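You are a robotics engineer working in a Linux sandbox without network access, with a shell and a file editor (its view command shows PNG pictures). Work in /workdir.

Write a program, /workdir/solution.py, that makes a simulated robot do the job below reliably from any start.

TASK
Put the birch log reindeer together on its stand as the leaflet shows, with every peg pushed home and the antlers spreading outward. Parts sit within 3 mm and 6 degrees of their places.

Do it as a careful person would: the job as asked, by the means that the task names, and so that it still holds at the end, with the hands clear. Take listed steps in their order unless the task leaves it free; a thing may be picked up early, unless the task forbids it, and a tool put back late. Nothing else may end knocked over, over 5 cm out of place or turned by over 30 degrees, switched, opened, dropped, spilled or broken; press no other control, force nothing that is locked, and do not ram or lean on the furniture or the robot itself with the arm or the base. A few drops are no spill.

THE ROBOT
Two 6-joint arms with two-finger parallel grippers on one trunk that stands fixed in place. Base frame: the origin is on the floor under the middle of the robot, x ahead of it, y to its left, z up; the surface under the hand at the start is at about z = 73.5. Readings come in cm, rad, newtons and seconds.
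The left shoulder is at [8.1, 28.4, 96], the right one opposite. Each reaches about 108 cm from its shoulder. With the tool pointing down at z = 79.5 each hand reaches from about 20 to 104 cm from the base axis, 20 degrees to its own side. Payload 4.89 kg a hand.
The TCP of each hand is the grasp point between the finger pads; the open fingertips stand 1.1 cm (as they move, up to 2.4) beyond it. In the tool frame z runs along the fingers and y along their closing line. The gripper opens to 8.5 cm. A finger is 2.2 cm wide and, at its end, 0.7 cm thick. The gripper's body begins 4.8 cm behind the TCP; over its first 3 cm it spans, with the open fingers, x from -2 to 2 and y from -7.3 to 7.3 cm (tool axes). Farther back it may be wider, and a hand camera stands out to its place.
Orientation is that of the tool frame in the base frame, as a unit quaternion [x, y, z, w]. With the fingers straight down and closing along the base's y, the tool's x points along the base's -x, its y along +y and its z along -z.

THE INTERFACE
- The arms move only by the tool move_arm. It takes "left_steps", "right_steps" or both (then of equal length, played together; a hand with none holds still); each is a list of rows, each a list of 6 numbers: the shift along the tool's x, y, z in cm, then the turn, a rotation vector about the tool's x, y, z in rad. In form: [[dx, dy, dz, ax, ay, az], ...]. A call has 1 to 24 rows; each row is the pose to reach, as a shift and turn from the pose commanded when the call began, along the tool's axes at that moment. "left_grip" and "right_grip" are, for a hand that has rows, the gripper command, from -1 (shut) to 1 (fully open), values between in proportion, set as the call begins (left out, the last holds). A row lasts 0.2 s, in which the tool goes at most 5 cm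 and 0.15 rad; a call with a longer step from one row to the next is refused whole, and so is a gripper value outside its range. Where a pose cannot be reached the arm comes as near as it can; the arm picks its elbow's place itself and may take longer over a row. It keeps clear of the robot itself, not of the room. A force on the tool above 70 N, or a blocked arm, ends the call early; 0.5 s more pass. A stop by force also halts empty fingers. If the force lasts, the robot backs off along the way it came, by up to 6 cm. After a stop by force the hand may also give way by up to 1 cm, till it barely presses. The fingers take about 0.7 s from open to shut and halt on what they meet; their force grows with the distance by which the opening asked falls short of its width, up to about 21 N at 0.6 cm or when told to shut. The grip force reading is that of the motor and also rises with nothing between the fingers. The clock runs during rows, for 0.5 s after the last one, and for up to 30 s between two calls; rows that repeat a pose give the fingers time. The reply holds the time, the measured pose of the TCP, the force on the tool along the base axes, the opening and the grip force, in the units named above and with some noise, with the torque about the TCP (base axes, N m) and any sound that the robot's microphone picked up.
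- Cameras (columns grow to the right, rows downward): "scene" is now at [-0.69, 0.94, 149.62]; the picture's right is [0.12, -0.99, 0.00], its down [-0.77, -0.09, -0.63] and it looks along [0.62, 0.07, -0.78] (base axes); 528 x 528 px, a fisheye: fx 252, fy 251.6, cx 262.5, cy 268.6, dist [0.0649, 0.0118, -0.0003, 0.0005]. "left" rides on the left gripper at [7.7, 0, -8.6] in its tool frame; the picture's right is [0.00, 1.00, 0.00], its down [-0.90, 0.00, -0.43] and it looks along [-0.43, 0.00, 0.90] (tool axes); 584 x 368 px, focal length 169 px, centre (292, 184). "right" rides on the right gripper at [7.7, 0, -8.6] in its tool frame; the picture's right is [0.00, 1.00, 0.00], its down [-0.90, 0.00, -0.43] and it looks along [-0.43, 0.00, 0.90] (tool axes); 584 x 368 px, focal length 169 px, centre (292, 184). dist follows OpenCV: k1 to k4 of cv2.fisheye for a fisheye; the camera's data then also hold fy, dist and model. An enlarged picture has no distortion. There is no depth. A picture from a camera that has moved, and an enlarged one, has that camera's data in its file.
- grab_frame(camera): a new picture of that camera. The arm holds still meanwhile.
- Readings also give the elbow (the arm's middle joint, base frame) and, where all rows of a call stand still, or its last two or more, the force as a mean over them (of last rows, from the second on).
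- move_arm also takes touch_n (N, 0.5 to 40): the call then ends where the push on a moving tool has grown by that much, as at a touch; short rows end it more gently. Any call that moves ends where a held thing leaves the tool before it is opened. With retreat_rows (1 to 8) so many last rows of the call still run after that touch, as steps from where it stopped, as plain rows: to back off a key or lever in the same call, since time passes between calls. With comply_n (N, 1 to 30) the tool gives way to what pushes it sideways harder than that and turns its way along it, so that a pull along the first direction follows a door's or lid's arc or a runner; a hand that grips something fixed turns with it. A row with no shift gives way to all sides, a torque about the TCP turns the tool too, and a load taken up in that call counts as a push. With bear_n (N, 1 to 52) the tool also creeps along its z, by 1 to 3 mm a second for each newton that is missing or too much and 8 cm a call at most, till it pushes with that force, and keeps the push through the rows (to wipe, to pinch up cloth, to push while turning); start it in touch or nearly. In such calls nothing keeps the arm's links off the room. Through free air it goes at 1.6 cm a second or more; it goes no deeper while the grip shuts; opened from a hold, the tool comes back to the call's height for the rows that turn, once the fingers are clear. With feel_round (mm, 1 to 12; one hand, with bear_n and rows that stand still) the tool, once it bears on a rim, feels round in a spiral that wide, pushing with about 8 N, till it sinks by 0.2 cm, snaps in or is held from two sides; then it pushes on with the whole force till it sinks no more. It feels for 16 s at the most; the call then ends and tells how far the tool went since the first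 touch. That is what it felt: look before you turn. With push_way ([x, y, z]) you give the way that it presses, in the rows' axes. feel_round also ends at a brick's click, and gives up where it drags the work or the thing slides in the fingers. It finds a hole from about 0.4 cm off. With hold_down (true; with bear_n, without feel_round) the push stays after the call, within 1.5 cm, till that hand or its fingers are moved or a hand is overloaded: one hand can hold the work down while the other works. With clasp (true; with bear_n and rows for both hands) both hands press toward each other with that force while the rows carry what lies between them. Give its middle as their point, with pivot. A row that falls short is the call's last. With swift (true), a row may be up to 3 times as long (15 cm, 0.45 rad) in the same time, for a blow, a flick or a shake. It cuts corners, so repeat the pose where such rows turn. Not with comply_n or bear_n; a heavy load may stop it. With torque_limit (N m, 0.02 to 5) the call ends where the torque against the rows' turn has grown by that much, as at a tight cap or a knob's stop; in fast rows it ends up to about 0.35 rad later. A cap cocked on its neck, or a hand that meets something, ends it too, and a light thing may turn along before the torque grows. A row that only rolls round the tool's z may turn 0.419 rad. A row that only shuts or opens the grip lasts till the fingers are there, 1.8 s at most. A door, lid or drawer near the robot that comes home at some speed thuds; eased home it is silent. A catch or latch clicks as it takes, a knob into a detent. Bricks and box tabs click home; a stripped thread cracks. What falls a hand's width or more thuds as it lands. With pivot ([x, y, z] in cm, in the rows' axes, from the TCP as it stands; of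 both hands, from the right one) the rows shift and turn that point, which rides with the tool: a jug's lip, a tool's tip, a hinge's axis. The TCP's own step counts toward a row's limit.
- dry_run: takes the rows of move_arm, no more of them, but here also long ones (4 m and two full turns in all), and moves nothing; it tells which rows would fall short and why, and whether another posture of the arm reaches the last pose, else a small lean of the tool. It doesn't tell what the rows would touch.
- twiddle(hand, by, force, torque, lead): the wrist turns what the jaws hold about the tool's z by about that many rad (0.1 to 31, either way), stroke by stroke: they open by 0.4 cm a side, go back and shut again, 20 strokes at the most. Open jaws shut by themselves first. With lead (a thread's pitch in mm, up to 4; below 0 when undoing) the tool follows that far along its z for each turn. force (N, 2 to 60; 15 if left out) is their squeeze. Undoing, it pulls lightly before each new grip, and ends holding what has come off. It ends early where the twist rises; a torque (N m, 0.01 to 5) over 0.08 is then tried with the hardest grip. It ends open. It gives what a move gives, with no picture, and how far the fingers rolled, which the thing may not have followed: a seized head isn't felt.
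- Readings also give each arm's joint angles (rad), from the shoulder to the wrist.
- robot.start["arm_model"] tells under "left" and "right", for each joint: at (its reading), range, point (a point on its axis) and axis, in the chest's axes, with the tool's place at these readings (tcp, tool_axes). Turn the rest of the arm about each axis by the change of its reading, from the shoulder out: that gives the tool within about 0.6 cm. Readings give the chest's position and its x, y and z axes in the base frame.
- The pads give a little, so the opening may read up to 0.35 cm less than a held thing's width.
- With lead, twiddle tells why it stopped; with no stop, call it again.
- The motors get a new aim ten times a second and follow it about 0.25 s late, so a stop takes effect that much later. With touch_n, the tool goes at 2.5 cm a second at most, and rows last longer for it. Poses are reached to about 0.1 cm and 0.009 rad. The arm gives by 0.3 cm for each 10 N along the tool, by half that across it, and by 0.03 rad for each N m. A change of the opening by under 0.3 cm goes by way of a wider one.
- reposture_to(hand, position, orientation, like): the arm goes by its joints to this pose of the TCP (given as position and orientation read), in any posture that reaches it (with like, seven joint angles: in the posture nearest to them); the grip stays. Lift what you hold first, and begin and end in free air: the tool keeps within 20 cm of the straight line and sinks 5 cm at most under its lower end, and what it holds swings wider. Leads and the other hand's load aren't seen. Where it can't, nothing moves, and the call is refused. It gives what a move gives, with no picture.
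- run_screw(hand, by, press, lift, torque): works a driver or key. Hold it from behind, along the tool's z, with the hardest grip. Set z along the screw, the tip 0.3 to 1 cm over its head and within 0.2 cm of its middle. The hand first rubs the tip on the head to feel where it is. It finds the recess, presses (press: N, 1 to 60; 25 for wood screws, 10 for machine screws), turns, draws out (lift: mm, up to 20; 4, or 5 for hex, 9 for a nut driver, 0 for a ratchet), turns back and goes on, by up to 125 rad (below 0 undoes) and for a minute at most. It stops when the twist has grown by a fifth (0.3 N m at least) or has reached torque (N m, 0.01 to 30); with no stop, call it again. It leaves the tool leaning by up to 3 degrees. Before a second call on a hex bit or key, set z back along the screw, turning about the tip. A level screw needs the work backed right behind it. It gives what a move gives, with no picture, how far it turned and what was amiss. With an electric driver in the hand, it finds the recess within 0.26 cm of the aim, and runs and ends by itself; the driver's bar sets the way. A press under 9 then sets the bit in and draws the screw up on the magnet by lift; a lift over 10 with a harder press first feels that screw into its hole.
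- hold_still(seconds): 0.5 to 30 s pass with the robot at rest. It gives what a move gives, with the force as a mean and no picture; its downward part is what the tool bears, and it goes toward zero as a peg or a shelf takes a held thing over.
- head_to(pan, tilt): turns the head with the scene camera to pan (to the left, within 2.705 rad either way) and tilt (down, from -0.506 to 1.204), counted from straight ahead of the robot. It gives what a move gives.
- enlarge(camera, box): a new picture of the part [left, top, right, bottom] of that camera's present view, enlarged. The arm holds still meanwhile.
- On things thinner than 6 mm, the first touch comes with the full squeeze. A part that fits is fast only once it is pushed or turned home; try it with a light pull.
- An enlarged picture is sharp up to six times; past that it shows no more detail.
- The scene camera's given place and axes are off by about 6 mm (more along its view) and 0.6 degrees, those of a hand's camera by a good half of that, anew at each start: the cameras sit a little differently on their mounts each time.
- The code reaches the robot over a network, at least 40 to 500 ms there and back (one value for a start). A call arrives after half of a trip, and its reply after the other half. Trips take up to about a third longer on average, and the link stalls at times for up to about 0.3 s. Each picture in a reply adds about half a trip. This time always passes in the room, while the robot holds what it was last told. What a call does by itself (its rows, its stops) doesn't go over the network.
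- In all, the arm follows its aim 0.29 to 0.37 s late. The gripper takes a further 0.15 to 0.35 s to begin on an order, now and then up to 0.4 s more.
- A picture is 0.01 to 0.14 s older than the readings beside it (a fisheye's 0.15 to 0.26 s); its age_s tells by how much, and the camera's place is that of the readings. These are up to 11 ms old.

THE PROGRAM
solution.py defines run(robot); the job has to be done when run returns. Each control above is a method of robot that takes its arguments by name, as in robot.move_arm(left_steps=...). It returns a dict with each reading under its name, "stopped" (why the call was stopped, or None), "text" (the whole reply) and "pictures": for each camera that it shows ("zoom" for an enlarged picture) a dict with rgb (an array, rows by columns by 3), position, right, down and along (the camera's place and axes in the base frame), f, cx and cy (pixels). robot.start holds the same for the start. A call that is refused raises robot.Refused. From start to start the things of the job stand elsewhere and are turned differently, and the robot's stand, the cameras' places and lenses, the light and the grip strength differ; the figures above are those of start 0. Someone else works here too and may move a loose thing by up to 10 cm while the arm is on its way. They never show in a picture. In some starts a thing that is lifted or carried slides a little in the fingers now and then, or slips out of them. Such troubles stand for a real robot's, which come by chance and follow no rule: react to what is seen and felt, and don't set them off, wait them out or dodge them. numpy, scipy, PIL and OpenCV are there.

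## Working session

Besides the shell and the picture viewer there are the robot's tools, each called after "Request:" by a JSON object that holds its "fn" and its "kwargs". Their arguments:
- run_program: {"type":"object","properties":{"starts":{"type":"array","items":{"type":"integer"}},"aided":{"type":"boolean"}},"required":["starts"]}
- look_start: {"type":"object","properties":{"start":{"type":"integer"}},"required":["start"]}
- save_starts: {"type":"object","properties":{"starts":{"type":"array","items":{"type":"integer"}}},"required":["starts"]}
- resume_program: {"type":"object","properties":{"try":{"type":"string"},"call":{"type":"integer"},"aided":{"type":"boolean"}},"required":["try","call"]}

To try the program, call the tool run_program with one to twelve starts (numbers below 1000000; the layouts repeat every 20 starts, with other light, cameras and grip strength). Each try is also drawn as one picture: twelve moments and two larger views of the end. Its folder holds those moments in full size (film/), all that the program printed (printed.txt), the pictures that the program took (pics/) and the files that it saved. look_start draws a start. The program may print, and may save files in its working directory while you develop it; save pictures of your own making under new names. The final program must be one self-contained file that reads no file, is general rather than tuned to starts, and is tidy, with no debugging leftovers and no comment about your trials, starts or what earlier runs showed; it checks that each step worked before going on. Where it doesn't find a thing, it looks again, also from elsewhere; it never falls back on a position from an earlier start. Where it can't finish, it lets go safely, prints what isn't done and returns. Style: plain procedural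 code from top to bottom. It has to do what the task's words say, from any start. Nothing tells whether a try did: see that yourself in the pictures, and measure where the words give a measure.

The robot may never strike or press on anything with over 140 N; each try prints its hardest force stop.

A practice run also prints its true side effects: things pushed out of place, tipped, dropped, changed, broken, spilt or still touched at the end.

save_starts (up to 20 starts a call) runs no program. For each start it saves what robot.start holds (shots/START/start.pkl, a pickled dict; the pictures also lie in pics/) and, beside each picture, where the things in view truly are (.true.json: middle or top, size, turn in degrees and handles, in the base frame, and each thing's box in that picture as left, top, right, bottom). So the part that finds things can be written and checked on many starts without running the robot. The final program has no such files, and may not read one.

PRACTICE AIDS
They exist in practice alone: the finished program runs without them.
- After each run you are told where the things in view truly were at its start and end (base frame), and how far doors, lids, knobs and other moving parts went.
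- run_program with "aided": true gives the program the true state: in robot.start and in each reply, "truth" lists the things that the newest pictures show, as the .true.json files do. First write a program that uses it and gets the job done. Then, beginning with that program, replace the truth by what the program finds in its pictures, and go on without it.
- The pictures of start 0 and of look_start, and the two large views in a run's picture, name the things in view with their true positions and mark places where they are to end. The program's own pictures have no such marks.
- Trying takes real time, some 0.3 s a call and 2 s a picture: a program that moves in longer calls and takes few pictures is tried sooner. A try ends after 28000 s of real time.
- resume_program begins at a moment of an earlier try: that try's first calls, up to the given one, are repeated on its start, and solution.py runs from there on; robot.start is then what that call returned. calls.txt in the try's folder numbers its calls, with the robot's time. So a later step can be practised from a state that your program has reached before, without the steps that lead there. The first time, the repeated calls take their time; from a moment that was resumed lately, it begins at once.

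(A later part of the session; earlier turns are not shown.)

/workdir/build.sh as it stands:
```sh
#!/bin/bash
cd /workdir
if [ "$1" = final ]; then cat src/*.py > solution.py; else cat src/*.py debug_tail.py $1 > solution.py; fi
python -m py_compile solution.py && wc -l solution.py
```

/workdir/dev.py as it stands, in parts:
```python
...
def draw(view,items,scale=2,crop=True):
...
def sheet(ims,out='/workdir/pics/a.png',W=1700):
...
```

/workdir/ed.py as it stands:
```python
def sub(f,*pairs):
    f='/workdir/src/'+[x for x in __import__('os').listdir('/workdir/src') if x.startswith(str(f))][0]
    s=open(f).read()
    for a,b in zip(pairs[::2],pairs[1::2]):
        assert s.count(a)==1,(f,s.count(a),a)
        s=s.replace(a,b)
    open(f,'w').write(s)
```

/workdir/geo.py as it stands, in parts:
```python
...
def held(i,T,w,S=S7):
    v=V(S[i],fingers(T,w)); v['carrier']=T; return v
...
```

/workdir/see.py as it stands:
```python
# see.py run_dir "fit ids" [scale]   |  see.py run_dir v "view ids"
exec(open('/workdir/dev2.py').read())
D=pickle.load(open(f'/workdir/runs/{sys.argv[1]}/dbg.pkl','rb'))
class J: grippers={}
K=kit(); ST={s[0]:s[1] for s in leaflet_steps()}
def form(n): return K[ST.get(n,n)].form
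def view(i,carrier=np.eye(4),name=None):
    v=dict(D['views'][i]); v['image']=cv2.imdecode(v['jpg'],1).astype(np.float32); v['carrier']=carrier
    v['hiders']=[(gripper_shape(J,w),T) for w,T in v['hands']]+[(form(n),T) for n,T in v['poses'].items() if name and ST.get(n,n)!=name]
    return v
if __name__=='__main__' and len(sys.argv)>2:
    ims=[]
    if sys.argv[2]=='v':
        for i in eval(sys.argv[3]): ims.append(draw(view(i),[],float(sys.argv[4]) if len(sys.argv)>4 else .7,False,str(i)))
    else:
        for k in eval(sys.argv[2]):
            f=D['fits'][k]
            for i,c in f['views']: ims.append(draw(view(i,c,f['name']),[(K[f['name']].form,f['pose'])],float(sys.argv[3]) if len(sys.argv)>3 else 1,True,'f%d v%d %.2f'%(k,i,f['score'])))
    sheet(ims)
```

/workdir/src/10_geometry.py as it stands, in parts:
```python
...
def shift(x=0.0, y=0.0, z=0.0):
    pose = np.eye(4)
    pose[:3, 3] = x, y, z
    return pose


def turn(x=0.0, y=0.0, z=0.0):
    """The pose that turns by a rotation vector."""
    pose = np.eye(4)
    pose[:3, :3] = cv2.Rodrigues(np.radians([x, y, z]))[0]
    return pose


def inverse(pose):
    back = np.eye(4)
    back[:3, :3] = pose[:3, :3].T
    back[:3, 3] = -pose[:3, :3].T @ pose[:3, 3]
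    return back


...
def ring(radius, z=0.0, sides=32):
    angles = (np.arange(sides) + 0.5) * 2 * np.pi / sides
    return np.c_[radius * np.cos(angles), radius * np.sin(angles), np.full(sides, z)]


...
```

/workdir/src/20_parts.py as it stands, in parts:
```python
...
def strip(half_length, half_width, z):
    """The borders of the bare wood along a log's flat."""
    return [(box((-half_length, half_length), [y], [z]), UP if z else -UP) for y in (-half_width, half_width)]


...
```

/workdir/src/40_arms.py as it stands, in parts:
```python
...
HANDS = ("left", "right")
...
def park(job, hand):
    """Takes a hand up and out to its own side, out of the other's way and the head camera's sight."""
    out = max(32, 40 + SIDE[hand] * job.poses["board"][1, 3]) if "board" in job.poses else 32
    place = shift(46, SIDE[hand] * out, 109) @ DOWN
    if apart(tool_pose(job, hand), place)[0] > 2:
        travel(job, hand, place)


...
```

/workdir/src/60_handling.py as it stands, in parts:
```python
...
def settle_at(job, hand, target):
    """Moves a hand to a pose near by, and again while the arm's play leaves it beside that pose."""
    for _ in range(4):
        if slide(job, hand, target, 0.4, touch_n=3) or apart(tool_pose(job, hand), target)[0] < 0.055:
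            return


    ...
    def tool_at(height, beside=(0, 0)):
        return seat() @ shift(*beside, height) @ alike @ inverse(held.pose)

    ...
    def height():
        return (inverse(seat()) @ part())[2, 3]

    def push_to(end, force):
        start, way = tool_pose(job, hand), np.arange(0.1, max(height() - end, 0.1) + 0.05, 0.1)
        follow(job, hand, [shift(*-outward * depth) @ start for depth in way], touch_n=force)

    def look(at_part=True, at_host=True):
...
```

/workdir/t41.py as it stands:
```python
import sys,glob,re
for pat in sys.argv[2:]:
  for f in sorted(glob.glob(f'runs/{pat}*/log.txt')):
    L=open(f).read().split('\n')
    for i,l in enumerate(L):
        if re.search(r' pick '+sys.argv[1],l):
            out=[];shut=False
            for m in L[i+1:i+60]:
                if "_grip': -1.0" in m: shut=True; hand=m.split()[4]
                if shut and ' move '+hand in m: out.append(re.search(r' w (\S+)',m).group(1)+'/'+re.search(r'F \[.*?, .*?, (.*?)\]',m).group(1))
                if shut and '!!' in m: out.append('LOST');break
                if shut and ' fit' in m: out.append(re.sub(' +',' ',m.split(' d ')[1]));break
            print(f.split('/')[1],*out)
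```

```bash
cd /workdir && cat > t42.py <<'EOF'
import sys,glob,re,collections
import numpy as np
cnt=collections.Counter()
for pat in sys.argv[1:]:
  for f in sorted(glob.glob(f'runs/{pat}*/log.txt')):
    L=open(f).read().split('\n')
    for i,l in enumerate(L):
        mm=re.search(r'#\d+ pick (.*)',l)
        if mm:
            out=[];shut=False;odd=False
            sort=re.sub(r' \d|first |second ','',mm.group(1))
            for m in L[i+1:i+60]:
                if "_grip': -1.0" in m and not shut: shut=True; hand=m.split()[4]; cnt[sort]+=1
                if 'FORCED' in m: break
                if shut and ' move '+hand in m: out.append(re.search(r' w (\S+)',m).group(1))
                if shut and '!!' in m: out.append(m.split('!!')[1]);odd=True;break
                if shut and ' fit' in m:
                    d=np.array(m.split(' d ')[1].strip('[] ').split(),float); out.append(d)
                    odd=np.linalg.norm(d[:3])>0.33 or np.abs(d[3:5]).max()>3;break
            if odd: print(f.split('/')[1],mm.group(1),*out)
print(cnt)
EOF
python t42.py 01 020 021 022 023 033; grep -n "2 \* radius" src_*/20_parts.py; grep -n "5\.4" src_old/*.py | head
```

```text
011_start0 body 5.42 5.42  push_home there is no free way for the left hand
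019_start5 nose 1.76 1.76 1.76 1.76 [ 0.01 -0.    0.03 -0.14 -4.89  0.78]
020_start5 nose 1.76 1.76 1.76 1.76 [-0.04 -0.02 -0.03 -0.61 -3.06  1.65]
021_start1 nose 1.75 1.75 1.75 1.75 [-0.    0.08 -0.08  0.15 -5.56 -4.43]
022_start10 neck 2.32 2.32 2.32 [-0.05  0.08  0.24 -3.01  0.06 -1.12]
022_start2 leg 1 1.61 1.61 1.61 1.56 [ 0.34  0.02 -0.   -0.02  0.52  0.15]
022_start2 leg 2 1.62 1.62 0.01  pick the leg 2 has left the fingers
022_start2 body 5.35 5.35 0.01  push_home the body has left the fingers
022_start3 nose 1.76 1.76 1.76 1.76 [ 0.06 -0.01  0.05 -0.01 -6.13  0.92]
022_start4 first antler 0.61 0.61 0.61 0.61 [ 0.16  0.   -0.11  0.    5.1  -0.  ]
022_start6 head 3.98 3.98 3.98 3.98 [-0.08  0.19 -0.02 -5.6   0.04  0.06]
023_start23 body 5.37 5.37 5.31 5.31 [-0.16 -0.24  0.05  6.22  0.37  0.02]
023_start23 nose 1.76 1.76 1.76 1.76 [-0.17 -0.01  0.06  0.31 -3.35 -0.2 ]
023_start24 nose 1.79 1.79 1.79 1.79 [-0.03 -0.03  0.02  0.24 -3.92  0.81]
023_start25 head 6.17 6.17 6.17 6.17 [0.02 0.05 0.17 0.02 7.82 0.26]
023_start25 first antler 0.6 0.6 0.6 0.6 [ 0.45  0.    0.11 -0.    3.   -0.  ]
023_start28 body 5.35 4.59 0.01  carry_to the body has left the fingers
023_start29 body 5.36 5.36 5.36 [ 0.12  0.13  0.01 -3.31 -0.38 -0.33]
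023_start29 first antler 0.59 0.59 0.59 0.59 [ 0.22 -0.    0.56 -0.    1.94 -0.  ]
023_start31 body 5.36 5.36 5.36 [-0.02 -0.18  0.09  4.69  0.14 -0.01]
023_start31 neck 2.29 2.29 2.23 2.23 [-0.08  0.    0.34  0.12 -0.18 -8.99]
023_start31 head 3.96 3.96 0.0  carry_to the head has left the fingers
023_start31 head 6.21 6.23 6.19 6.19 [ 0.08 -0.13 -0.39  1.95 10.47  2.74]
033_start101 second antler 0.6 0.6 0.6 0.6 [-0.26 -0.   -0.21 -0.   -4.54 -0.  ]
033_start101 nose 1.77 1.77 1.77 1.77 [-0.08 -0.01 -0.01  0.15 -3.44  0.13]
033_start105 first antler 0.61 0.61 0.61 0.61 [ 0.02 -0.    0.45  0.    1.61 -0.  ]
033_start105 nose 1.75 1.75 1.75 1.75 [-0.02  0.   -0.02  0.6  -5.02 -0.94]
033_start107 leg 2 1.6 1.6 1.6 0.01  carry_to the leg 2 has left the fingers
033_start107 leg 2 1.59 1.59 1.59 1.59 3.18 3.18 3.18 [ 0.74  3.06 -0.42  0.    0.    0.  ]
033_start107 body 5.4 5.4 5.36 5.36 [ 0.08 -0.14  0.08  3.83  0.39  0.18]
033_start109 body 5.37 5.37 0.02  carry_to the body has left the fingers
033_start109 body 5.43 5.37 0.0  carry_to the body has left the fingers
033_start109 body 5.4 5.4 0.01  carry_to the body has left the fingers
033_start110 head 3.96 3.96 3.93 3.93 [-0.01 -0.22 -0.13  7.47 -0.5  -0.01]
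033_start110 first antler 0.57 0.57 0.57 0.57 [-0.34  0.   -0.01  0.    2.04 -0.  ]
Counter({'leg': 144, 'antler': 68, 'body': 38, 'head': 38, 'neck': 35, 'nose': 35})
src_024/20_parts.py:154:    return [(shift(x, 0, axis) @ turn(x=roll) @ DOWN, 2 * radius, 1.1, abs(x - places[0]) + abs(roll) / 15)
src_031/20_parts.py:150:    return [(shift(x, 0, axis) @ turn(x=roll) @ DOWN, 2 * radius, 1.1, abs(x - places[0]) + abs(roll) / 15)
```

```bash
cd /workdir && for r in runs/033_*; do n=$(sed -n '/push_home body/,/let_go/p' $r/log.txt | grep -c "6.0}"); if [ $n -gt 4 ]; then echo $r; a=$(grep -m1 "push_home body" $r/log.txt | awk '{print substr($3,2)}'); ./fl $(basename $r) $((a-3)) $((a+48)) | sed '/sits neck/q' | cut -c1-130; fi; done
```

```text
runs/033_start107
#423 fit113 neck [96, 98] 0.71 [50.99 -27.11 75.39 0.07 -0.04 9.87] d [0.02 -0.01 -0.08 0.12 0 -0.57]
#423 fit114 neck [98] 0.75 [51.01 -27.1 75.39 0.07 -0.04 9.89] d [0.01 0.01 0 0 0 0.03]
#424 move right 1 {'right_grip': -1.0} [51. -26.95 78.51 0 0.25 -79.54] w 2.3 
#425 move right 4 {'touch_n': 10} [51.02 -26.96 80.84 0 0.25 -79.54] w 2.3 
#425 push_home body
#427 move right 20 {} [42.59 13.91 96.98 -0.23 -0.34 -5.39] w 2.26 
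#428 move right 3 {} [42.53 14.26 92.91 -0.11 -0.34 0.23] w 2.26 
#428 watch left
#430 move left 15 {} [63.5 24.27 99.56 0.14 -0.28 120.25] w 7.02 
#433 fit115 neck [99, 100] 0.77 [42.7 14.26 89.85 -1.18 0.16 90.72] d [-0.15 0.01 -0.11 0.78 -0.32 -0.52]
#433 fit116 body [99, 100] 0.73 [42.49 10.01 82.38 -1. 0.62 -89.67] d [-0.01 0.03 0 -0.24 1.03 0.31]
#436 move right 17 {'touch_n': 6.0} [42.42 14.26 89.73 0.8 0.11 -0.23] w 2.26 STOP 17 the force on the tool
#439 fit117 neck [101, 102] 0.77 [42.56 14.31 86.64 0.03 -0.04 90.4] d [0 0 0.01 0.06 0.12 -0.12]
#439 let_go
#440 move right 1 {'right_grip': -0.08235294117647063} [42.42 14.24 89.73 0.8 0.11 -0.23] w 3.95 
#441 move right 9 {'touch_n': 5} [42.4 14.21 95.32 0.92 0.11 -0.23] w 3.95 
#444 fit118 body [103, 104] 0.69 [42.53 10.02 82.38 -0.67 0.74 -89.92] d [0.03 0.03 0 0.04 0.9 0.07]
#444 fit119 neck [103, 104] 0.69 [42.59 14.31 86.65 0.76 0.12 -89.25] d [0 -0.01 -0.01 0.56 -0.41 0.74]
#444 sits neck True [0.01 0 -0.01 0.41 0.56 0.74] plan [-0.02 0.09 -0.01 0.41 0.56 0.74]
runs/033_start110
#275 fit78 neck [69, 71] 0.71 [39.8 -16.12 75.41 -0.03 0.2 7.65] d [0 -0.01 0.01 -0.23 0 -0.38]
#275 fit79 neck [71] 0.72 [39.82 -16.12 75.41 -0.03 0.2 7.69] d [0.02 0 0 0 0 0.04]
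#276 move right 1 {'right_grip': -1.0} [39.85 -15.94 78.72 0 0.5 -81.97] w 2.25 
#277 move right 4 {'touch_n': 10} [39.93 -15.91 81.07 0 0.5 -81.97] w 2.25 
#277 push_home body
#279 move right 19 {} [42.39 14.35 92.72 0 0.11 -0.23] w 2.25 
#279 watch left
#281 move left 15 {} [63.22 23.77 99.34 0.14 0.28 120.1] w 7.11 
#284 fit80 neck [72, 73] 0.66 [42.58 14.32 89.41 -0.93 0.56 86.34] d [-0.2 -0.02 0.13 0.96 -0.47 3.42]
#284 fit81 body [72, 73] 0.71 [42.37 10.06 82.38 -1.04 0.63 -89.94] d [0.01 0.03 0 -0.26 1.06 0.05]
#285 move right 1 {} [42.3 14.33 92.45 0.57 0.11 3.78] w 2.25 
#288 fit82 neck [74, 75] 0.66 [42.49 14.34 89.12 -0.31 0.12 89.55] d [0.01 0 0 -0.12 0.08 0.82]
#288 fit83 body [74, 75] 0.71 [42.38 10.06 82.38 -1. 0.66 -89.85] d [0.02 0.03 0 -0.21 1.06 0.13]
#293 move right 17 {'touch_n': 6.0} [42.26 14.36 90.96 0.8 0.11 4.24] w 2.25 STOP 9 the force on the tool
#298 move right 16 {'touch_n': 6.0} [42.34 14.35 90.98 0.8 0.57 4.24] w 2.25 STOP 7 the force on the tool
#303 move right 17 {'touch_n': 6.0} [42.37 14.24 90.99 1.15 0.69 4.24] w 2.25 STOP 9 the force on the tool
#306 move right 17 {'touch_n': 6.0} [42.27 14.54 91.05 0.92 0.11 4.36] w 2.25 STOP 9 the force on the tool
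#311 move right 17 {'touch_n': 6.0} [42.23 14.45 91.05 0.8 0.23 4.36] w 2.25 STOP 7 the force on the tool
#313 move right 17 {'touch_n': 6.0} [42.27 14.39 91.07 0.92 0.23 4.36] w 2.25 STOP 8 the force on the tool
#316 fit84 neck [76, 77] 0.68 [42.45 14.44 87.75 -0.06 -0.42 90.4] d [-0.01 0.01 -0.02 -0.21 -0.24 -0.35]
#317 move right 4 {} [42.26 14.27 92.4 0.92 0.11 4.36] w 2.25 
#320 fit85 neck [78, 79] 0.70 [42.41 14.32 89.08 0.04 -0.23 91.13] d [0.02 0 0 0.06 0.19 -0.73]
#320 fit86 body [78, 79] 0.70 [42.44 10.05 82.38 -1.05 0.7 -89.88] d [0.08 0.01 0 -0.22 1.12 0.11]
#325 move right 17 {'touch_n': 6.0} [42.38 14.4 90.96 0.46 0.11 2.98] w 2.25 STOP 8 the force on the tool
runs/033_start111
#285 fit69 neck [67, 69] 0.75 [42.4 -43.19 75.43 0.13 0.2 7.69] d [0 -0.01 -0.01 -0.06 0.01 -0.14]
#285 fit70 neck [69] 0.77 [42.41 -43.18 75.43 0.13 0.2 7.68] d [0.01 0 0 0 0 -0.01]
#286 move right 1 {'right_grip': -1.0} [42.56 -43.17 78.46 0.25 0.38 -82.3] w 2.31 
#287 move right 4 {'touch_n': 10} [42.49 -43.14 80.74 0.25 0.38 -82.3] w 2.31 
#287 push_home body
#289 move right 20 {} [47.13 -1.16 96.88 -0.11 0.11 -5.5] w 2.31 
#290 move right 3 {} [47.25 -0.66 92.85 -0.34 0.11 -0.11] w 2.31 
#290 watch left
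#292 move left 15 {} [65.63 7.55 94.4 0.69 -0.28 120.] w 6.99 
#295 fit71 neck [70, 71] 0.65 [47.32 -0.68 89.81 -0.93 0.28 86.56] d [-0.07 0 -0.14 0.56 -0.58 3.28]
#295 fit72 body [70, 71] 0.66 [47.47 -5.01 82.34 -0.03 0.3 -89.7] d [-0.02 0.01 -0.06 0.17 0.21 0.34]
#296 move right 1 {} [47.48 -0.71 92.06 0.69 0.23 3.44] w 2.31 
#299 fit73 neck [72, 73] 0.60 [47.48 -0.69 89.02 0.14 -0.1 89.] d [0.03 -0.01 -0.01 0.06 0.34 1.06]
#299 fit74 body [72, 73] 0.66 [47.45 -5.04 82.4 -0.84 0.34 -89.82] d [-0.05 -0.03 0 -0.32 0.75 0.22]
#304 move right 17 {'touch_n': 6.0} [47.4 -0.68 90.68 0.69 0.23 4.36] w 2.31 STOP 8 the force on the tool
#309 move right 18 {'touch_n': 6.0} [47.55 -0.69 90.72 0.92 -0.11 4.59] w 2.31 STOP 9 the force on the tool
#311 move right 17 {'touch_n': 6.0} [47.48 -0.73 90.72 0.46 0.57 4.59] w 2.31 STOP 8 the force on the tool
#316 move right 16 {'touch_n': 6.0} [47.56 -0.63 90.73 0.34 0 4.01] w 2.31 STOP 8 the force on the tool
#319 move right 17 {'touch_n': 6.0} [47.4 -0.76 90.74 0.34 0.57 4.47] w 2.31 STOP 9 the force on the tool
#321 move right 16 {'touch_n': 6.0} [47.46 -0.73 90.69 0.69 0.23 4.01] w 2.31 STOP 8 the force on the tool
#324 fit75 neck [74, 75] 0.68 [47.47 -0.71 87.65 0.26 0.18 91.02] d [0.01 0 0 0.06 0.24 -1.43]
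#325 move right 5 {} [47.41 -0.81 92.04 0.69 0.23 4.01] w 2.31 
#328 fit76 neck [76, 77] 0.65 [47.42 -0.78 89.01 0.08 -0.07 91.05] d [-0.01 0 0 -0.06 -0.27 -0.04]
#328 fit77 body [76, 77] 0.67 [47.47 -5.04 82.4 -0.97 0.41 -89.77] d [-0.02 -0.02 0 -0.36 0.88 0.26]
#333 move right 16 {'touch_n': 6.0} [47.44 -0.72 89.68 0.57 0.23 2.98] w 2.31 STOP 16 the force on the tool
```

```bash
cd /workdir && python t41.py neck 033 023 022 | sed 's/ [0-9.]*\/[-0-9.]*//g'; cat > t43.py <<'EOF'
import sys
run=sys.argv[1]; ids=eval(sys.argv[2]); sys.argv=sys.argv[:2]
exec(open('/workdir/see.py').read())
ims=[]
for k in ids:
    f=D['fits'][k]
    for i,c in f['views']:
        v=view(i,c,f['name'])
        ims.append(draw(v,[(K[f['name']].form,f['pose'])],3,True,'f%d v%d %.2f'%(k,i,f['score'])))
sheet(ims)
EOF
python t43.py 033_start110 "[80]"
```

```text
033_start101 [-0.05 0.04 0.07 -0.37 -0.42 -4.61]
033_start102 [ 0.05 -0.03 0.01 1.04 -0.26 0.28]
033_start103 [-0.08 0.01 -0.2 -0.33 -0.61 -0.08]
033_start104 [ 0.1 0. 0.17 -0.74 -0.12 0.41]
033_start105 [ 0.05 -0.03 0.01 -0.01 -0.16 2.56]
033_start106 [ 0.06 -0.03 -0. 0.73 -0.39 -0.46]
033_start107 [-0.15 0.01 -0.11 0.78 -0.32 -0.52]
033_start107 [ 0.14 -0. 0.17 2.32 -2.04 1.5 ]
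033_start108 [ 0.03 -0.02 0.04 0.85 -0.46 0.26]
033_start109 [-0.06 0. 0.05 -0.76 -0.31 -0.87]
033_start110 [-0.2 -0.02 0.13 0.96 -0.47 3.42]
033_start111 [-0.07 -0. -0.14 0.56 -0.58 3.28]
033_start112 [ 0.08 -0.02 0.03 -0.49 -0.02 2.72]
023_start21 [-0.04 0.04 -0.03 -0.39 -0.35 -1.89]
023_start23 [ 0.11 -0.01 -0.11 -0.18 -0.72 3.23]
023_start24 [ 0.02 0. 0.09 -0.23 -0.38 2.13]
023_start25 [ 0.09 -0.04 -0.03 0.7 -0.84 1.94]
023_start26 [-0.02 -0.02 -0.01 -0.06 -0.1 -0.32]
023_start27 [-0.08 -0.02 0.02 0.67 -0.36 -0.1 ]
023_start28 [-0.02 -0. -0.19 0.24 -0.75 -0.68]
023_start29 [ 0.03 -0.01 -0.08 0.39 -0.41 1.03]
023_start30 [ 0.07 -0.01 -0.1 0.12 -0.22 6.9 ]
023_start31 [-0.08 0. 0.34 0.12 -0.18 -8.99]
022_start10 [-0.05 0.08 0.24 -3.01 0.06 -1.12]
022_start3 [ 0.14 0. -0. -0.33 -0.47 1.01]
022_start4 [-0.02 0.02 -0.15 -0.68 -0.11 1.88]
022_start6 [-0.04 0.01 0.01 -0.21 -0.69 0.03]
022_start7 [-0.05 0. -0.02 -0.04 -0.83 2.01]
022_start8 [-0.1 0.02 0.04 0.71 0.19 -2.06]
022_start9 [-0.07 0.02 0.27 -0.28 -0.08 -0.28]
```

View /workdir/pics/a.png

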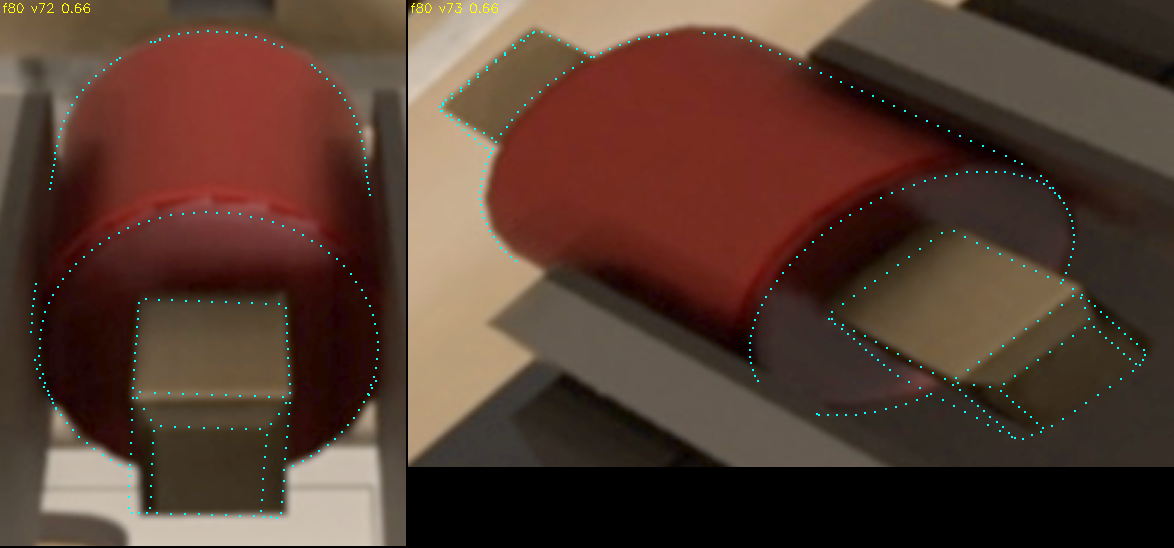

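```bash
cd /workdir && cp -r src src_033 && cat > e1.py <<'EOF'
from ed import sub
sub(60,'''    def tool_at(height, beside=(0, 0)):
        return seat() @ shift(*beside, height) @ alike @ inverse(held.pose)
''','''    def tool_at(height, beside=np.eye(4)):
        return seat() @ shift(z=height) @ beside @ alike @ inverse(held.pose)
''','''        for beside in [(0, 0), (0, 0), *ring(0.07, sides=4)[:, :2]]:
            settle_at(job, hand, tool_at(sort.peg + 0.25, beside))
            push_to(-0.3, 6.0)
            if height() < sort.peg - 0.3:
                break
        look(at_host=False)
''','''        """A peg that catches on the rim is lifted and set on a little differently; one that jams is straightened."""
        for offset, twist in zip([(0, 0, 0)] * 3 + list(ring(0.08, sides=4)), cycle((0, 1, -1))):
            beside = shift(*offset) @ turn(z=twist * np.degrees(0.14 / sort.form["radius"]))
            settle_at(job, hand, tool_at(sort.peg + 0.25, beside) if height() > sort.peg - 0.3 else tool_at(height()))
            push_to(-0.3, 6.0)
            look(at_host=False)
            if height() < HOME:
                break
''','''        if height() < 0.14:
            return
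''','''        if height() < HOME:
            return
''','''HOVER = 1.3
''','''HOVER = 1.3
HOME = 0.14
''')
sub(10,'from itertools import islice, product','from contextlib import suppress\nfrom itertools import cycle, islice, product')
sub(40,'''    try:
        park(job, "left")
    except Trouble:
        park(job, "right")
        park(job, "left")
    park(job, "right")
''','''    for hand in HANDS:
        with suppress(Trouble):
            park(job, hand)
    for hand in HANDS:
        park(job, hand)
''','"""Lifts both hands off the work and parks them; one that stands in the other\'s way goes first."""','"""Lifts both hands off the work and parks them; one that is held up at first goes after the other."""')
sub(20,'2 * radius, 1.1, abs(x','2 * radius, axis - 0.35, abs(x')
sub(70,'MOST_REPEATS = 3','MOST_REPEATS = 5')
EOF
python e1.py && ./build.sh
```

```text
2030 solution.py
```

Request:
{"fn": "run_program", "kwargs": {"starts": [107,109,110,111,113,114,115,116,117,118,119,120], "aided": false}}

```text
start 107: the program ran to its end; ended at 940 s after 594 calls; force stops 0; side effects: none; picture: runs/034_start107/film.png
truly, at the start (base frame, cm): birch leg middle [49.5, -7.5, 79.0], turned -90.0 degrees; birch leg middle [49.5, -12.5, 79.0], turned -90.0 degrees; birch leg middle [49.5, -17.5, 79.0], turned -90.0 degrees; birch leg middle [49.5, -22.5, 79.0], turned -90.0 degrees; birch log body middle [54.1, 39.4, 77.4], turned 118.0 degrees; reindeer neck middle [51.0, -27.1, 76.6], turned -80.0 degrees; birch log head middle [38.3, 34.0, 76.0], turned 86.0 degrees; antler middle [33.4, -15.5, 78.3], turned 90.0 degrees; antler middle [37.7, -20.5, 78.3], turned -90.0 degrees; leaflet middle [67.9, 10.0, 87.7], turned -90.0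 degrees; reindeer project board middle [49.3, 10.0, 75.6], turned -90.0 degrees; oval log stand middle [42.6, 10.0, 75.4], turned -90.0 degrees
truly, at the end (base frame, cm): birch leg middle [43.7, 13.9, 79.4], turned -90.0 degrees; birch leg middle [43.6, 5.9, 79.4], turned -88.0 degrees; birch leg middle [41.4, 13.9, 79.4], turned -87.0 degrees; birch leg middle [41.3, 5.9, 79.4], turned -68.0 degrees; birch log body middle [42.5, 9.5, 85.4], turned -91.0 degrees; reindeer neck middle [42.5, 14.1, 87.8], turned 0.0 degrees; birch log head middle [42.5, 14.6, 90.6], turned -90.0 degrees; antler middle [39.7, 13.0, 94.8], turned 90.0 degrees; antler middle [45.4, 13.0, 94.8], turned -90.0 degrees
The reindeer is complete.

start 109: the program ran to its end; ended at 686 s after 543 calls; force stops 0; side effects: none; picture: runs/034_start109/film.png
truly, at the start (base frame, cm): birch leg middle [49.5, -17.5, 79.0], turned -90.0 degrees; birch leg middle [49.5, -22.5, 79.0], turned -90.0 degrees; birch leg middle [49.5, -27.5, 79.0], turned -90.0 degrees; birch leg middle [49.5, -32.5, 79.0], turned -90.0 degrees; birch log body middle [54.8, 30.6, 77.4], turned -33.0 degrees; reindeer neck middle [45.8, -21.2, 76.6], turned 88.0 degrees; birch log head middle [26.4, -2.5, 76.0], turned 67.0 degrees; antler middle [33.4, -25.5, 78.3], turned 90.0 degrees; antler middle [37.7, -30.5, 78.3], turned -90.0 degrees; leaflet middle [67.9, 0.0, 87.7], turned -90.0 degrees; reindeer project board middle [49.3, 0.0, 75.6], turned -90.0 degrees; oval log stand middle [42.5, 0.0, 75.4], turned -90.0 degrees; big lime striped ribbon spool middle [79.8, -59.0, 76.8], turned -90.0 degrees
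truly, at the end (base frame, cm): birch leg middle [43.7, 4.0, 79.4], turned -91.0 degrees; birch leg middle [43.7, -4.0, 79.4], turned -89.0 degrees; birch leg middle [41.4, 4.0, 79.4], turned -96.0 degrees; birch leg middle [41.4, -4.0, 79.4], turned -92.0 degrees; birch log body middle [42.6, -0.3, 85.4], turned -91.0 degrees; reindeer neck middle [42.7, 4.3, 87.8], turned 89.0 degrees; birch log head middle [42.7, 4.8, 90.6], turned -92.0 degrees; antler middle [39.8, 3.3, 94.8], turned 88.0 degrees; antler middle [45.5, 3.1, 94.8], turned -92.0 degrees; reindeer nose middle [42.8, 8.0, 90.3], turned 43.0 degrees
The reindeer is complete.

start 110: the program ran to its end; ended at 824 s after 650 calls; force stops 0; side effects: none; picture: runs/034_start110/film.png
truly, at the start (base frame, cm): birch leg middle [49.5, -7.5, 79.0], turned -90.0 degrees; birch leg middle [49.5, -12.5, 79.0], turned -90.0 degrees; birch leg middle [49.5, -17.5, 79.0], turned -90.0 degrees; birch leg middle [49.5, -22.5, 79.0], turned -90.0 degrees; birch log body middle [48.4, 42.1, 77.4], turned 153.0 degrees; reindeer neck middle [39.8, -16.1, 76.6], turned 8.0 degrees; birch log head middle [32.2, 6.9, 76.0], turned 84.0 degrees; antler middle [33.4, -15.5, 78.3], turned 90.0 degrees; antler middle [37.7, -20.5, 78.3], turned -90.0 degrees; leaflet middle [67.9, 10.0, 87.7], turned -90.0 degrees; reindeer project board middle [49.3, 10.0, 75.6], turned -90.0 degrees; oval log stand middle [42.6, 10.0, 75.4], turned -90.0 degrees
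truly, at the end (base frame, cm): birch leg middle [43.7, 14.1, 79.4], turned -92.0 degrees; birch leg middle [43.7, 6.1, 79.4], turned -91.0 degrees; birch leg middle [41.3, 14.1, 79.4], turned -88.0 degrees; birch leg middle [41.3, 6.1, 79.4], turned -89.0 degrees; birch log body middle [42.5, 9.7, 85.4], turned -90.0 degrees; reindeer neck middle [42.5, 14.3, 87.8], turned 90.0 degrees; birch log head middle [42.5, 14.8, 90.6], turned -90.0 degrees; antler middle [39.6, 13.2, 94.8], turned 90.0 degrees; antler middle [45.3, 13.2, 94.8], turned -90.0 degrees; reindeer nose middle [42.5, 18.1, 90.3], turned 161.0 degrees
Setback: the second antler has left the fingers.
Setback: there is no way to carry the second antler to its place.
The reindeer is complete.

start 111: the program ran to its end; ended at 723 s after 534 calls; force stops 0; side effects: none; picture: runs/034_start111/film.png
truly, at the start (base frame, cm): birch leg middle [54.5, -22.5, 79.0], turned -90.0 degrees; birch leg middle [54.5, -27.5, 79.0], turned -90.0 degrees; birch leg middle [54.5, -32.5, 79.0], turned -90.0 degrees; birch leg middle [54.5, -37.5, 79.0], turned -90.0 degrees; birch log body middle [52.6, 9.8, 77.4], turned 163.0 degrees; reindeer neck middle [42.4, -43.2, 76.6], turned 98.0 degrees; birch log head middle [30.4, 23.9, 76.0], turned 88.0 degrees; antler middle [38.4, -30.5, 78.3], turned 90.0 degrees; antler middle [42.7, -35.5, 78.3], turned -90.0 degrees; reindeer nose middle [40.6, 26.2, 76.7], turned 90.0 degrees; leaflet middle [72.9, -5.0, 87.7], turned -90.0 degrees; oval log stand middle [47.5, -5.0, 75.4], turned -90.0 degrees; reindeer project board middle [54.3, -5.0, 75.6], turned -90.0 degrees
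truly, at the end (base frame, cm): birch leg middle [48.7, -1.1, 79.4], turned -91.0 degrees; birch leg middle [48.6, -9.1, 79.4], turned -89.0 degrees; birch leg middle [46.3, -1.1, 79.4], turned -91.0 degrees; birch leg middle [46.3, -9.1, 79.4], turned -94.0 degrees; birch log body middle [47.5, -5.4, 85.4], turned -90.0 degrees; reindeer neck middle [47.5, -0.8, 87.8], turned -180.0 degrees; birch log head middle [47.5, -0.3, 90.6], turned -90.0 degrees; antler middle [44.6, -1.9, 94.8], turned 90.0 degrees; antler middle [50.3, -1.9, 94.8], turned -90.0 degrees; reindeer nose middle [47.5, 2.9, 90.3], turned 131.0 degrees
The reindeer is complete.

start 113: the program ran to its end; ended at 757 s after 505 calls; force stops 0; side effects: none; picture: runs/034_start113/film.png
truly, at the start (base frame, cm): birch leg middle [54.5, -12.5, 79.0], turned -90.0 degrees; birch leg middle [54.5, -17.5, 79.0], turned -90.0 degrees; birch leg middle [54.5, -22.5, 79.0], turned -90.0 degrees; birch leg middle [54.5, -27.5, 79.0], turned -90.0 degrees; birch log body middle [33.0, 11.6, 77.4], turned -36.0 degrees; reindeer neck middle [29.1, -13.5, 76.6], turned 32.0 degrees; birch log head middle [53.2, 22.4, 76.0], turned 29.0 degrees; antler middle [38.4, -20.5, 78.3], turned 90.0 degrees; antler middle [42.7, -25.5, 78.3], turned -90.0 degrees; reindeer nose middle [40.6, 36.2, 76.7], turned 90.0 degrees; leaflet middle [72.9, 5.0, 87.7], turned -90.0 degrees; reindeer project board middle [54.3, 5.0, 75.6], turned -90.0 degrees; oval log stand middle [47.6, 5.0, 75.4], turned -90.0 degrees
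truly, at the end (base frame, cm): birch leg middle [48.7, 9.0, 79.4], turned -89.0 degrees; birch leg middle [48.7, 1.0, 79.4], turned -91.0 degrees; birch leg middle [46.4, 9.0, 79.4], turned -92.0 degrees; birch leg middle [46.4, 1.0, 79.4], turned -89.0 degrees; birch log body middle [47.6, 4.6, 85.4], turned -90.0 degrees; reindeer neck middle [47.5, 9.2, 87.8], turned 90.0 degrees; birch log head middle [47.5, 9.7, 90.6], turned -89.0 degrees; antler middle [44.7, 8.0, 94.8], turned 91.0 degrees; antler middle [50.4, 8.2, 94.8], turned -89.0 degrees; reindeer nose middle [47.4, 12.9, 90.3], turned 162.0 degrees
Setback: the body has moved.
The reindeer is complete.

start 114: the program ran to its end; ended at 856 s after 573 calls; force stops 0; side effects: none; picture: runs/034_start114/film.png
truly, at the start (base frame, cm): birch leg middle [49.5, -17.5, 79.0], turned -90.0 degrees; birch leg middle [49.5, -22.5, 79.0], turned -90.0 degrees; birch leg middle [49.5, -27.5, 79.0], turned -90.0 degrees; birch leg middle [49.5, -32.5, 79.0], turned -90.0 degrees; birch log body middle [50.9, 33.1, 77.4], turned -31.0 degrees; reindeer neck middle [51.5, 6.6, 76.6], turned -90.0 degrees; birch log head middle [53.1, 13.3, 76.0], turned 168.0 degrees; antler middle [33.4, -25.5, 78.3], turned 90.0 degrees; antler middle [37.7, -30.5, 78.3], turned -90.0 degrees; reindeer nose middle [35.6, 31.2, 76.7], turned 90.0 degrees; leaflet middle [67.9, 0.0, 87.7], turned -90.0 degrees; oval log stand middle [42.5, 0.0, 75.4], turned -90.0 degrees; reindeer project board middle [49.3, 0.0, 75.6], turned -90.0 degrees
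truly, at the end (base frame, cm): birch leg middle [43.6, 4.0, 79.4], turned -90.0 degrees; birch leg middle [43.7, -4.0, 79.4], turned -86.0 degrees; birch leg middle [41.3, 3.9, 79.4], turned -92.0 degrees; birch leg middle [41.4, -4.1, 79.4], turned -89.0 degrees; birch log body middle [42.5, -0.5, 85.4], turned -89.0 degrees; reindeer neck middle [42.4, 4.2, 87.8], turned 91.0 degrees; birch log head middle [42.4, 4.7, 90.6], turned -89.0 degrees; antler middle [39.6, 3.0, 94.8], turned 91.0 degrees; antler middle [45.3, 3.1, 94.8], turned -89.0 degrees; reindeer nose middle [42.3, 7.9, 90.3], turned 173.0 degrees
The reindeer is complete.

start 115: the program ran to its end; ended at 808 s after 489 calls; force stops 0; side effects: none; picture: runs/034_start115/film.png
truly, at the start (base frame, cm): birch leg middle [49.6, -22.5, 79.0], turned -90.0 degrees; birch leg middle [49.6, -27.5, 79.0], turned -90.0 degrees; birch leg middle [49.6, -32.5, 79.0], turned -90.0 degrees; birch leg middle [49.6, -37.5, 79.0], turned -90.0 degrees; birch log body middle [45.2, 21.5, 77.4], turned 126.0 degrees; reindeer neck middle [43.9, -20.2, 76.6], turned 54.0 degrees; birch log head middle [28.2, 9.1, 76.0], turned 166.0 degrees; antler middle [33.4, -30.5, 78.3], turned 90.0 degrees; antler middle [37.7, -35.5, 78.3], turned -90.0 degrees; reindeer nose middle [35.5, 26.2, 76.7], turned 90.0 degrees; leaflet middle [67.9, -5.0, 87.7], turned -90.0 degrees; reindeer project board middle [49.3, -5.0, 75.6], turned -90.0 degrees; oval log stand middle [42.5, -5.0, 75.4], turned -90.0 degrees
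truly, at the end (base frame, cm): birch leg middle [43.7, -1.0, 79.4], turned -89.0 degrees; birch leg middle [43.7, -9.0, 79.4], turned -88.0 degrees; birch leg middle [41.4, -1.0, 79.4], turned -91.0 degrees; birch leg middle [41.4, -9.0, 79.4], turned -66.0 degrees; birch log body middle [42.5, -5.4, 85.4], turned -90.0 degrees; reindeer neck middle [42.6, -0.8, 87.8], turned 90.0 degrees; birch log head middle [42.5, -0.3, 90.6], turned -90.0 degrees; antler middle [39.7, -1.9, 94.8], turned 90.0 degrees; antler middle [45.4, -1.9, 94.8], turned -90.0 degrees; reindeer nose middle [42.5, 3.0, 90.3], turned 105.0 degrees
The reindeer is complete.

start 116: the program ran to its end; ended at 778 s after 486 calls; force stops 0; side effects: none; picture: runs/034_start116/film.png
truly, at the start (base frame, cm): birch leg middle [54.5, -12.5, 79.0], turned -90.0 degrees; birch leg middle [54.5, -17.5, 79.0], turned -90.0 degrees; birch leg middle [54.5, -22.5, 79.0], turned -90.0 degrees; birch leg middle [54.5, -27.5, 79.0], turned -90.0 degrees; birch log body middle [49.6, 28.8, 77.4], turned -172.0 degrees; reindeer neck middle [30.1, 5.2, 76.6], turned -148.0 degrees; birch log head middle [29.5, 25.4, 76.0], turned -106.0 degrees; antler middle [38.4, -20.5, 78.3], turned 90.0 degrees; antler middle [42.7, -25.5, 78.3], turned -90.0 degrees; reindeer nose middle [40.6, 36.2, 76.7], turned 90.0 degrees; leaflet middle [72.9, 5.0, 87.7], turned -90.0 degrees; oval log stand middle [47.6, 5.0, 75.4], turned -90.0 degrees; reindeer project board middle [54.3, 5.0, 75.6], turned -90.0 degrees; big lime striped ribbon spool middle [84.8, -54.0, 76.8], turned -90.0 degrees
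truly, at the end (base frame, cm): birch leg middle [48.7, 9.0, 79.4], turned -88.0 degrees; birch leg middle [48.7, 1.0, 79.4], turned -90.0 degrees; birch leg middle [46.4, 9.0, 79.4], turned -91.0 degrees; birch leg middle [46.4, 1.0, 79.4], turned -90.0 degrees; birch log body middle [47.6, 4.6, 85.4], turned -90.0 degrees; reindeer neck middle [47.6, 9.3, 87.8], turned 89.0 degrees; birch log head middle [47.6, 9.8, 90.6], turned -90.0 degrees; antler middle [44.8, 8.2, 94.8], turned 90.0 degrees; antler middle [50.5, 8.2, 94.8], turned -90.0 degrees; reindeer nose middle [47.6, 13.0, 90.3], turned 51.0 degrees
The reindeer is complete.

start 117: the program ran to its end; ended at 629 s after 516 calls; force stops 0; side effects: none; picture: runs/034_start117/film.png
truly, at the start (base frame, cm): birch leg middle [49.5, -7.5, 79.0], turned -90.0 degrees; birch leg middle [49.5, -12.5, 79.0], turned -90.0 degrees; birch leg middle [49.5, -17.5, 79.0], turned -90.0 degrees; birch leg middle [49.5, -22.5, 79.0], turned -90.0 degrees; birch log body middle [44.1, 23.8, 77.4], turned -178.0 degrees; reindeer neck middle [46.6, -28.0, 76.6], turned -121.0 degrees; birch log head middle [31.5, 28.7, 76.0], turned 30.0 degrees; antler middle [33.4, -15.5, 78.3], turned 90.0 degrees; antler middle [37.7, -20.5, 78.3], turned -90.0 degrees; leaflet middle [67.9, 10.0, 87.7], turned -90.0 degrees; reindeer project board middle [49.3, 10.0, 75.6], turned -90.0 degrees; oval log stand middle [42.6, 10.0, 75.4], turned -90.0 degrees
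truly, at the end (base frame, cm): birch leg middle [43.7, 14.0, 79.4], turned -88.0 degrees; birch leg middle [43.7, 6.0, 79.4], turned -87.0 degrees; birch leg middle [41.4, 14.0, 79.4], turned -89.0 degrees; birch leg middle [41.4, 6.0, 79.4], turned -89.0 degrees; birch log body middle [42.6, 9.6, 85.4], turned -90.0 degrees; reindeer neck middle [42.6, 14.3, 87.8], turned 0.0 degrees; birch log head middle [42.6, 14.8, 90.6], turned -91.0 degrees; antler middle [39.7, 13.2, 94.8], turned 89.0 degrees; antler middle [45.4, 13.1, 94.8], turned -91.0 degrees; reindeer nose middle [42.6, 18.0, 90.3], turned 110.0 degrees
The reindeer is complete.

start 118: the program ran to its end; ended at 881 s after 624 calls; force stops 0; side effects: none; picture: runs/034_start118/film.png
truly, at the start (base frame, cm): birch leg middle [54.5, -22.5, 79.0], turned -90.0 degrees; birch leg middle [54.5, -27.5, 79.0], turned -90.0 degrees; birch leg middle [54.5, -32.5, 79.0], turned -90.0 degrees; birch leg middle [54.5, -37.5, 79.0], turned -90.0 degrees; birch log body middle [52.4, 15.0, 77.4], turned -40.0 degrees; reindeer neck middle [37.7, 0.0, 76.6], turned 172.0 degrees; birch log head middle [42.6, 34.6, 76.0], turned 31.0 degrees; antler middle [38.4, -30.5, 78.3], turned 90.0 degrees; antler middle [42.7, -35.5, 78.3], turned -90.0 degrees; reindeer nose middle [40.6, 26.2, 76.7], turned 90.0 degrees; leaflet middle [72.9, -5.0, 87.7], turned -90.0 degrees; oval log stand middle [47.5, -5.0, 75.4], turned -90.0 degrees; reindeer project board middle [54.3, -5.0, 75.6], turned -90.0 degrees
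truly, at the end (base frame, cm): birch leg middle [48.7, -1.0, 79.4], turned -89.0 degrees; birch leg middle [48.7, -9.0, 79.4], turned -89.0 degrees; birch leg middle [46.4, -1.0, 79.4], turned -98.0 degrees; birch leg middle [46.4, -9.0, 79.4], turned -88.0 degrees; birch log body middle [47.6, -5.4, 85.4], turned -91.0 degrees; reindeer neck middle [47.6, -0.7, 87.8], turned 179.0 degrees; birch log head middle [47.6, -0.2, 90.6], turned -91.0 degrees; antler middle [44.8, -1.8, 94.8], turned 89.0 degrees; antler middle [50.4, -1.9, 94.8], turned -91.0 degrees; reindeer nose middle [47.7, 3.0, 90.3], turned 125.0 degrees
Setback: the leg 3 has left the fingers.
Setback: the head has moved.
The reindeer is complete.

start 119: the program ran to its end; ended at 749 s after 502 calls; force stops 0; side effects: none; picture: runs/034_start119/film.png
truly, at the start (base frame, cm): birch leg middle [49.6, -17.5, 79.0], turned -90.0 degrees; birch leg middle [49.6, -22.5, 79.0], turned -90.0 degrees; birch leg middle [49.6, -27.5, 79.0], turned -90.0 degrees; birch leg middle [49.6, -32.5, 79.0], turned -90.0 degrees; birch log body middle [49.4, 30.6, 77.4], turned 31.0 degrees; reindeer neck middle [54.6, 8.2, 76.6], turned 96.0 degrees; birch log head middle [27.8, 19.3, 76.0], turned -8.0 degrees; antler middle [33.4, -25.5, 78.3], turned 90.0 degrees; antler middle [37.7, -30.5, 78.3], turned -90.0 degrees; leaflet middle [67.9, 0.0, 87.7], turned -90.0 degrees; big lime striped ribbon spool middle [79.8, -59.0, 76.8], turned -90.0 degrees; reindeer project board middle [49.3, 0.0, 75.6], turned -90.0 degrees; oval log stand middle [42.5, 0.0, 75.4], turned -90.0 degrees
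truly, at the end (base frame, cm): birch leg middle [43.7, 4.0, 79.4], turned -97.0 degrees; birch leg middle [43.7, -4.0, 79.4], turned -90.0 degrees; birch leg middle [41.4, 4.0, 79.4], turned -88.0 degrees; birch leg middle [41.4, -4.0, 79.4], turned -89.0 degrees; birch log body middle [42.5, -0.4, 85.4], turned -90.0 degrees; reindeer neck middle [42.5, 4.2, 87.8], turned 180.0 degrees; birch log head middle [42.5, 4.7, 90.6], turned -90.0 degrees; antler middle [39.7, 3.1, 94.8], turned 90.0 degrees; antler middle [45.3, 3.1, 94.8], turned -90.0 degrees; reindeer nose middle [42.5, 7.9, 90.3], turned 85.0 degrees
The reindeer is complete.

start 120: the program ran to its end; ended at 887 s after 541 calls; force stops 0; side effects: none; picture: runs/034_start120/film.png
truly, at the start (base frame, cm): birch leg middle [49.5, -7.5, 79.0], turned -90.0 degrees; birch leg middle [49.5, -12.5, 79.0], turned -90.0 degrees; birch leg middle [49.5, -17.5, 79.0], turned -90.0 degrees; birch leg middle [49.5, -22.5, 79.0], turned -90.0 degrees; birch log body middle [55.7, 41.9, 77.4], turned 66.0 degrees; reindeer neck middle [30.6, -27.6, 76.6], turned 95.0 degrees; birch log head middle [46.3, 27.2, 76.0], turned 121.0 degrees; antler middle [33.4, -15.5, 78.3], turned 90.0 degrees; antler middle [37.7, -20.5, 78.3], turned -90.0 degrees; reindeer nose middle [35.6, 41.2, 76.7], turned 90.0 degrees; leaflet middle [67.9, 10.0, 87.7], turned -90.0 degrees; oval log stand middle [42.6, 10.0, 75.4], turned -90.0 degrees; reindeer project board middle [49.3, 10.0, 75.6], turned -90.0 degrees
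truly, at the end (base frame, cm): birch leg middle [43.7, 14.0, 79.4], turned -88.0 degrees; birch leg middle [43.7, 6.0, 79.4], turned -89.0 degrees; birch leg middle [41.4, 14.0, 79.4], turned -90.0 degrees; birch leg middle [41.4, 6.0, 79.4], turned -87.0 degrees; birch log body middle [42.5, 9.6, 85.4], turned -90.0 degrees; reindeer neck middle [42.5, 14.3, 87.8], turned 180.0 degrees; birch log head middle [42.5, 14.8, 90.6], turned -90.0 degrees; antler middle [39.6, 13.2, 94.8], turned 90.0 degrees; antler middle [45.3, 13.2, 94.8], turned -90.0 degrees; reindeer nose middle [42.5, 18.0, 90.3], turned 129.0 degrees
Setback: the second antler has left the fingers.
The reindeer is complete.
```

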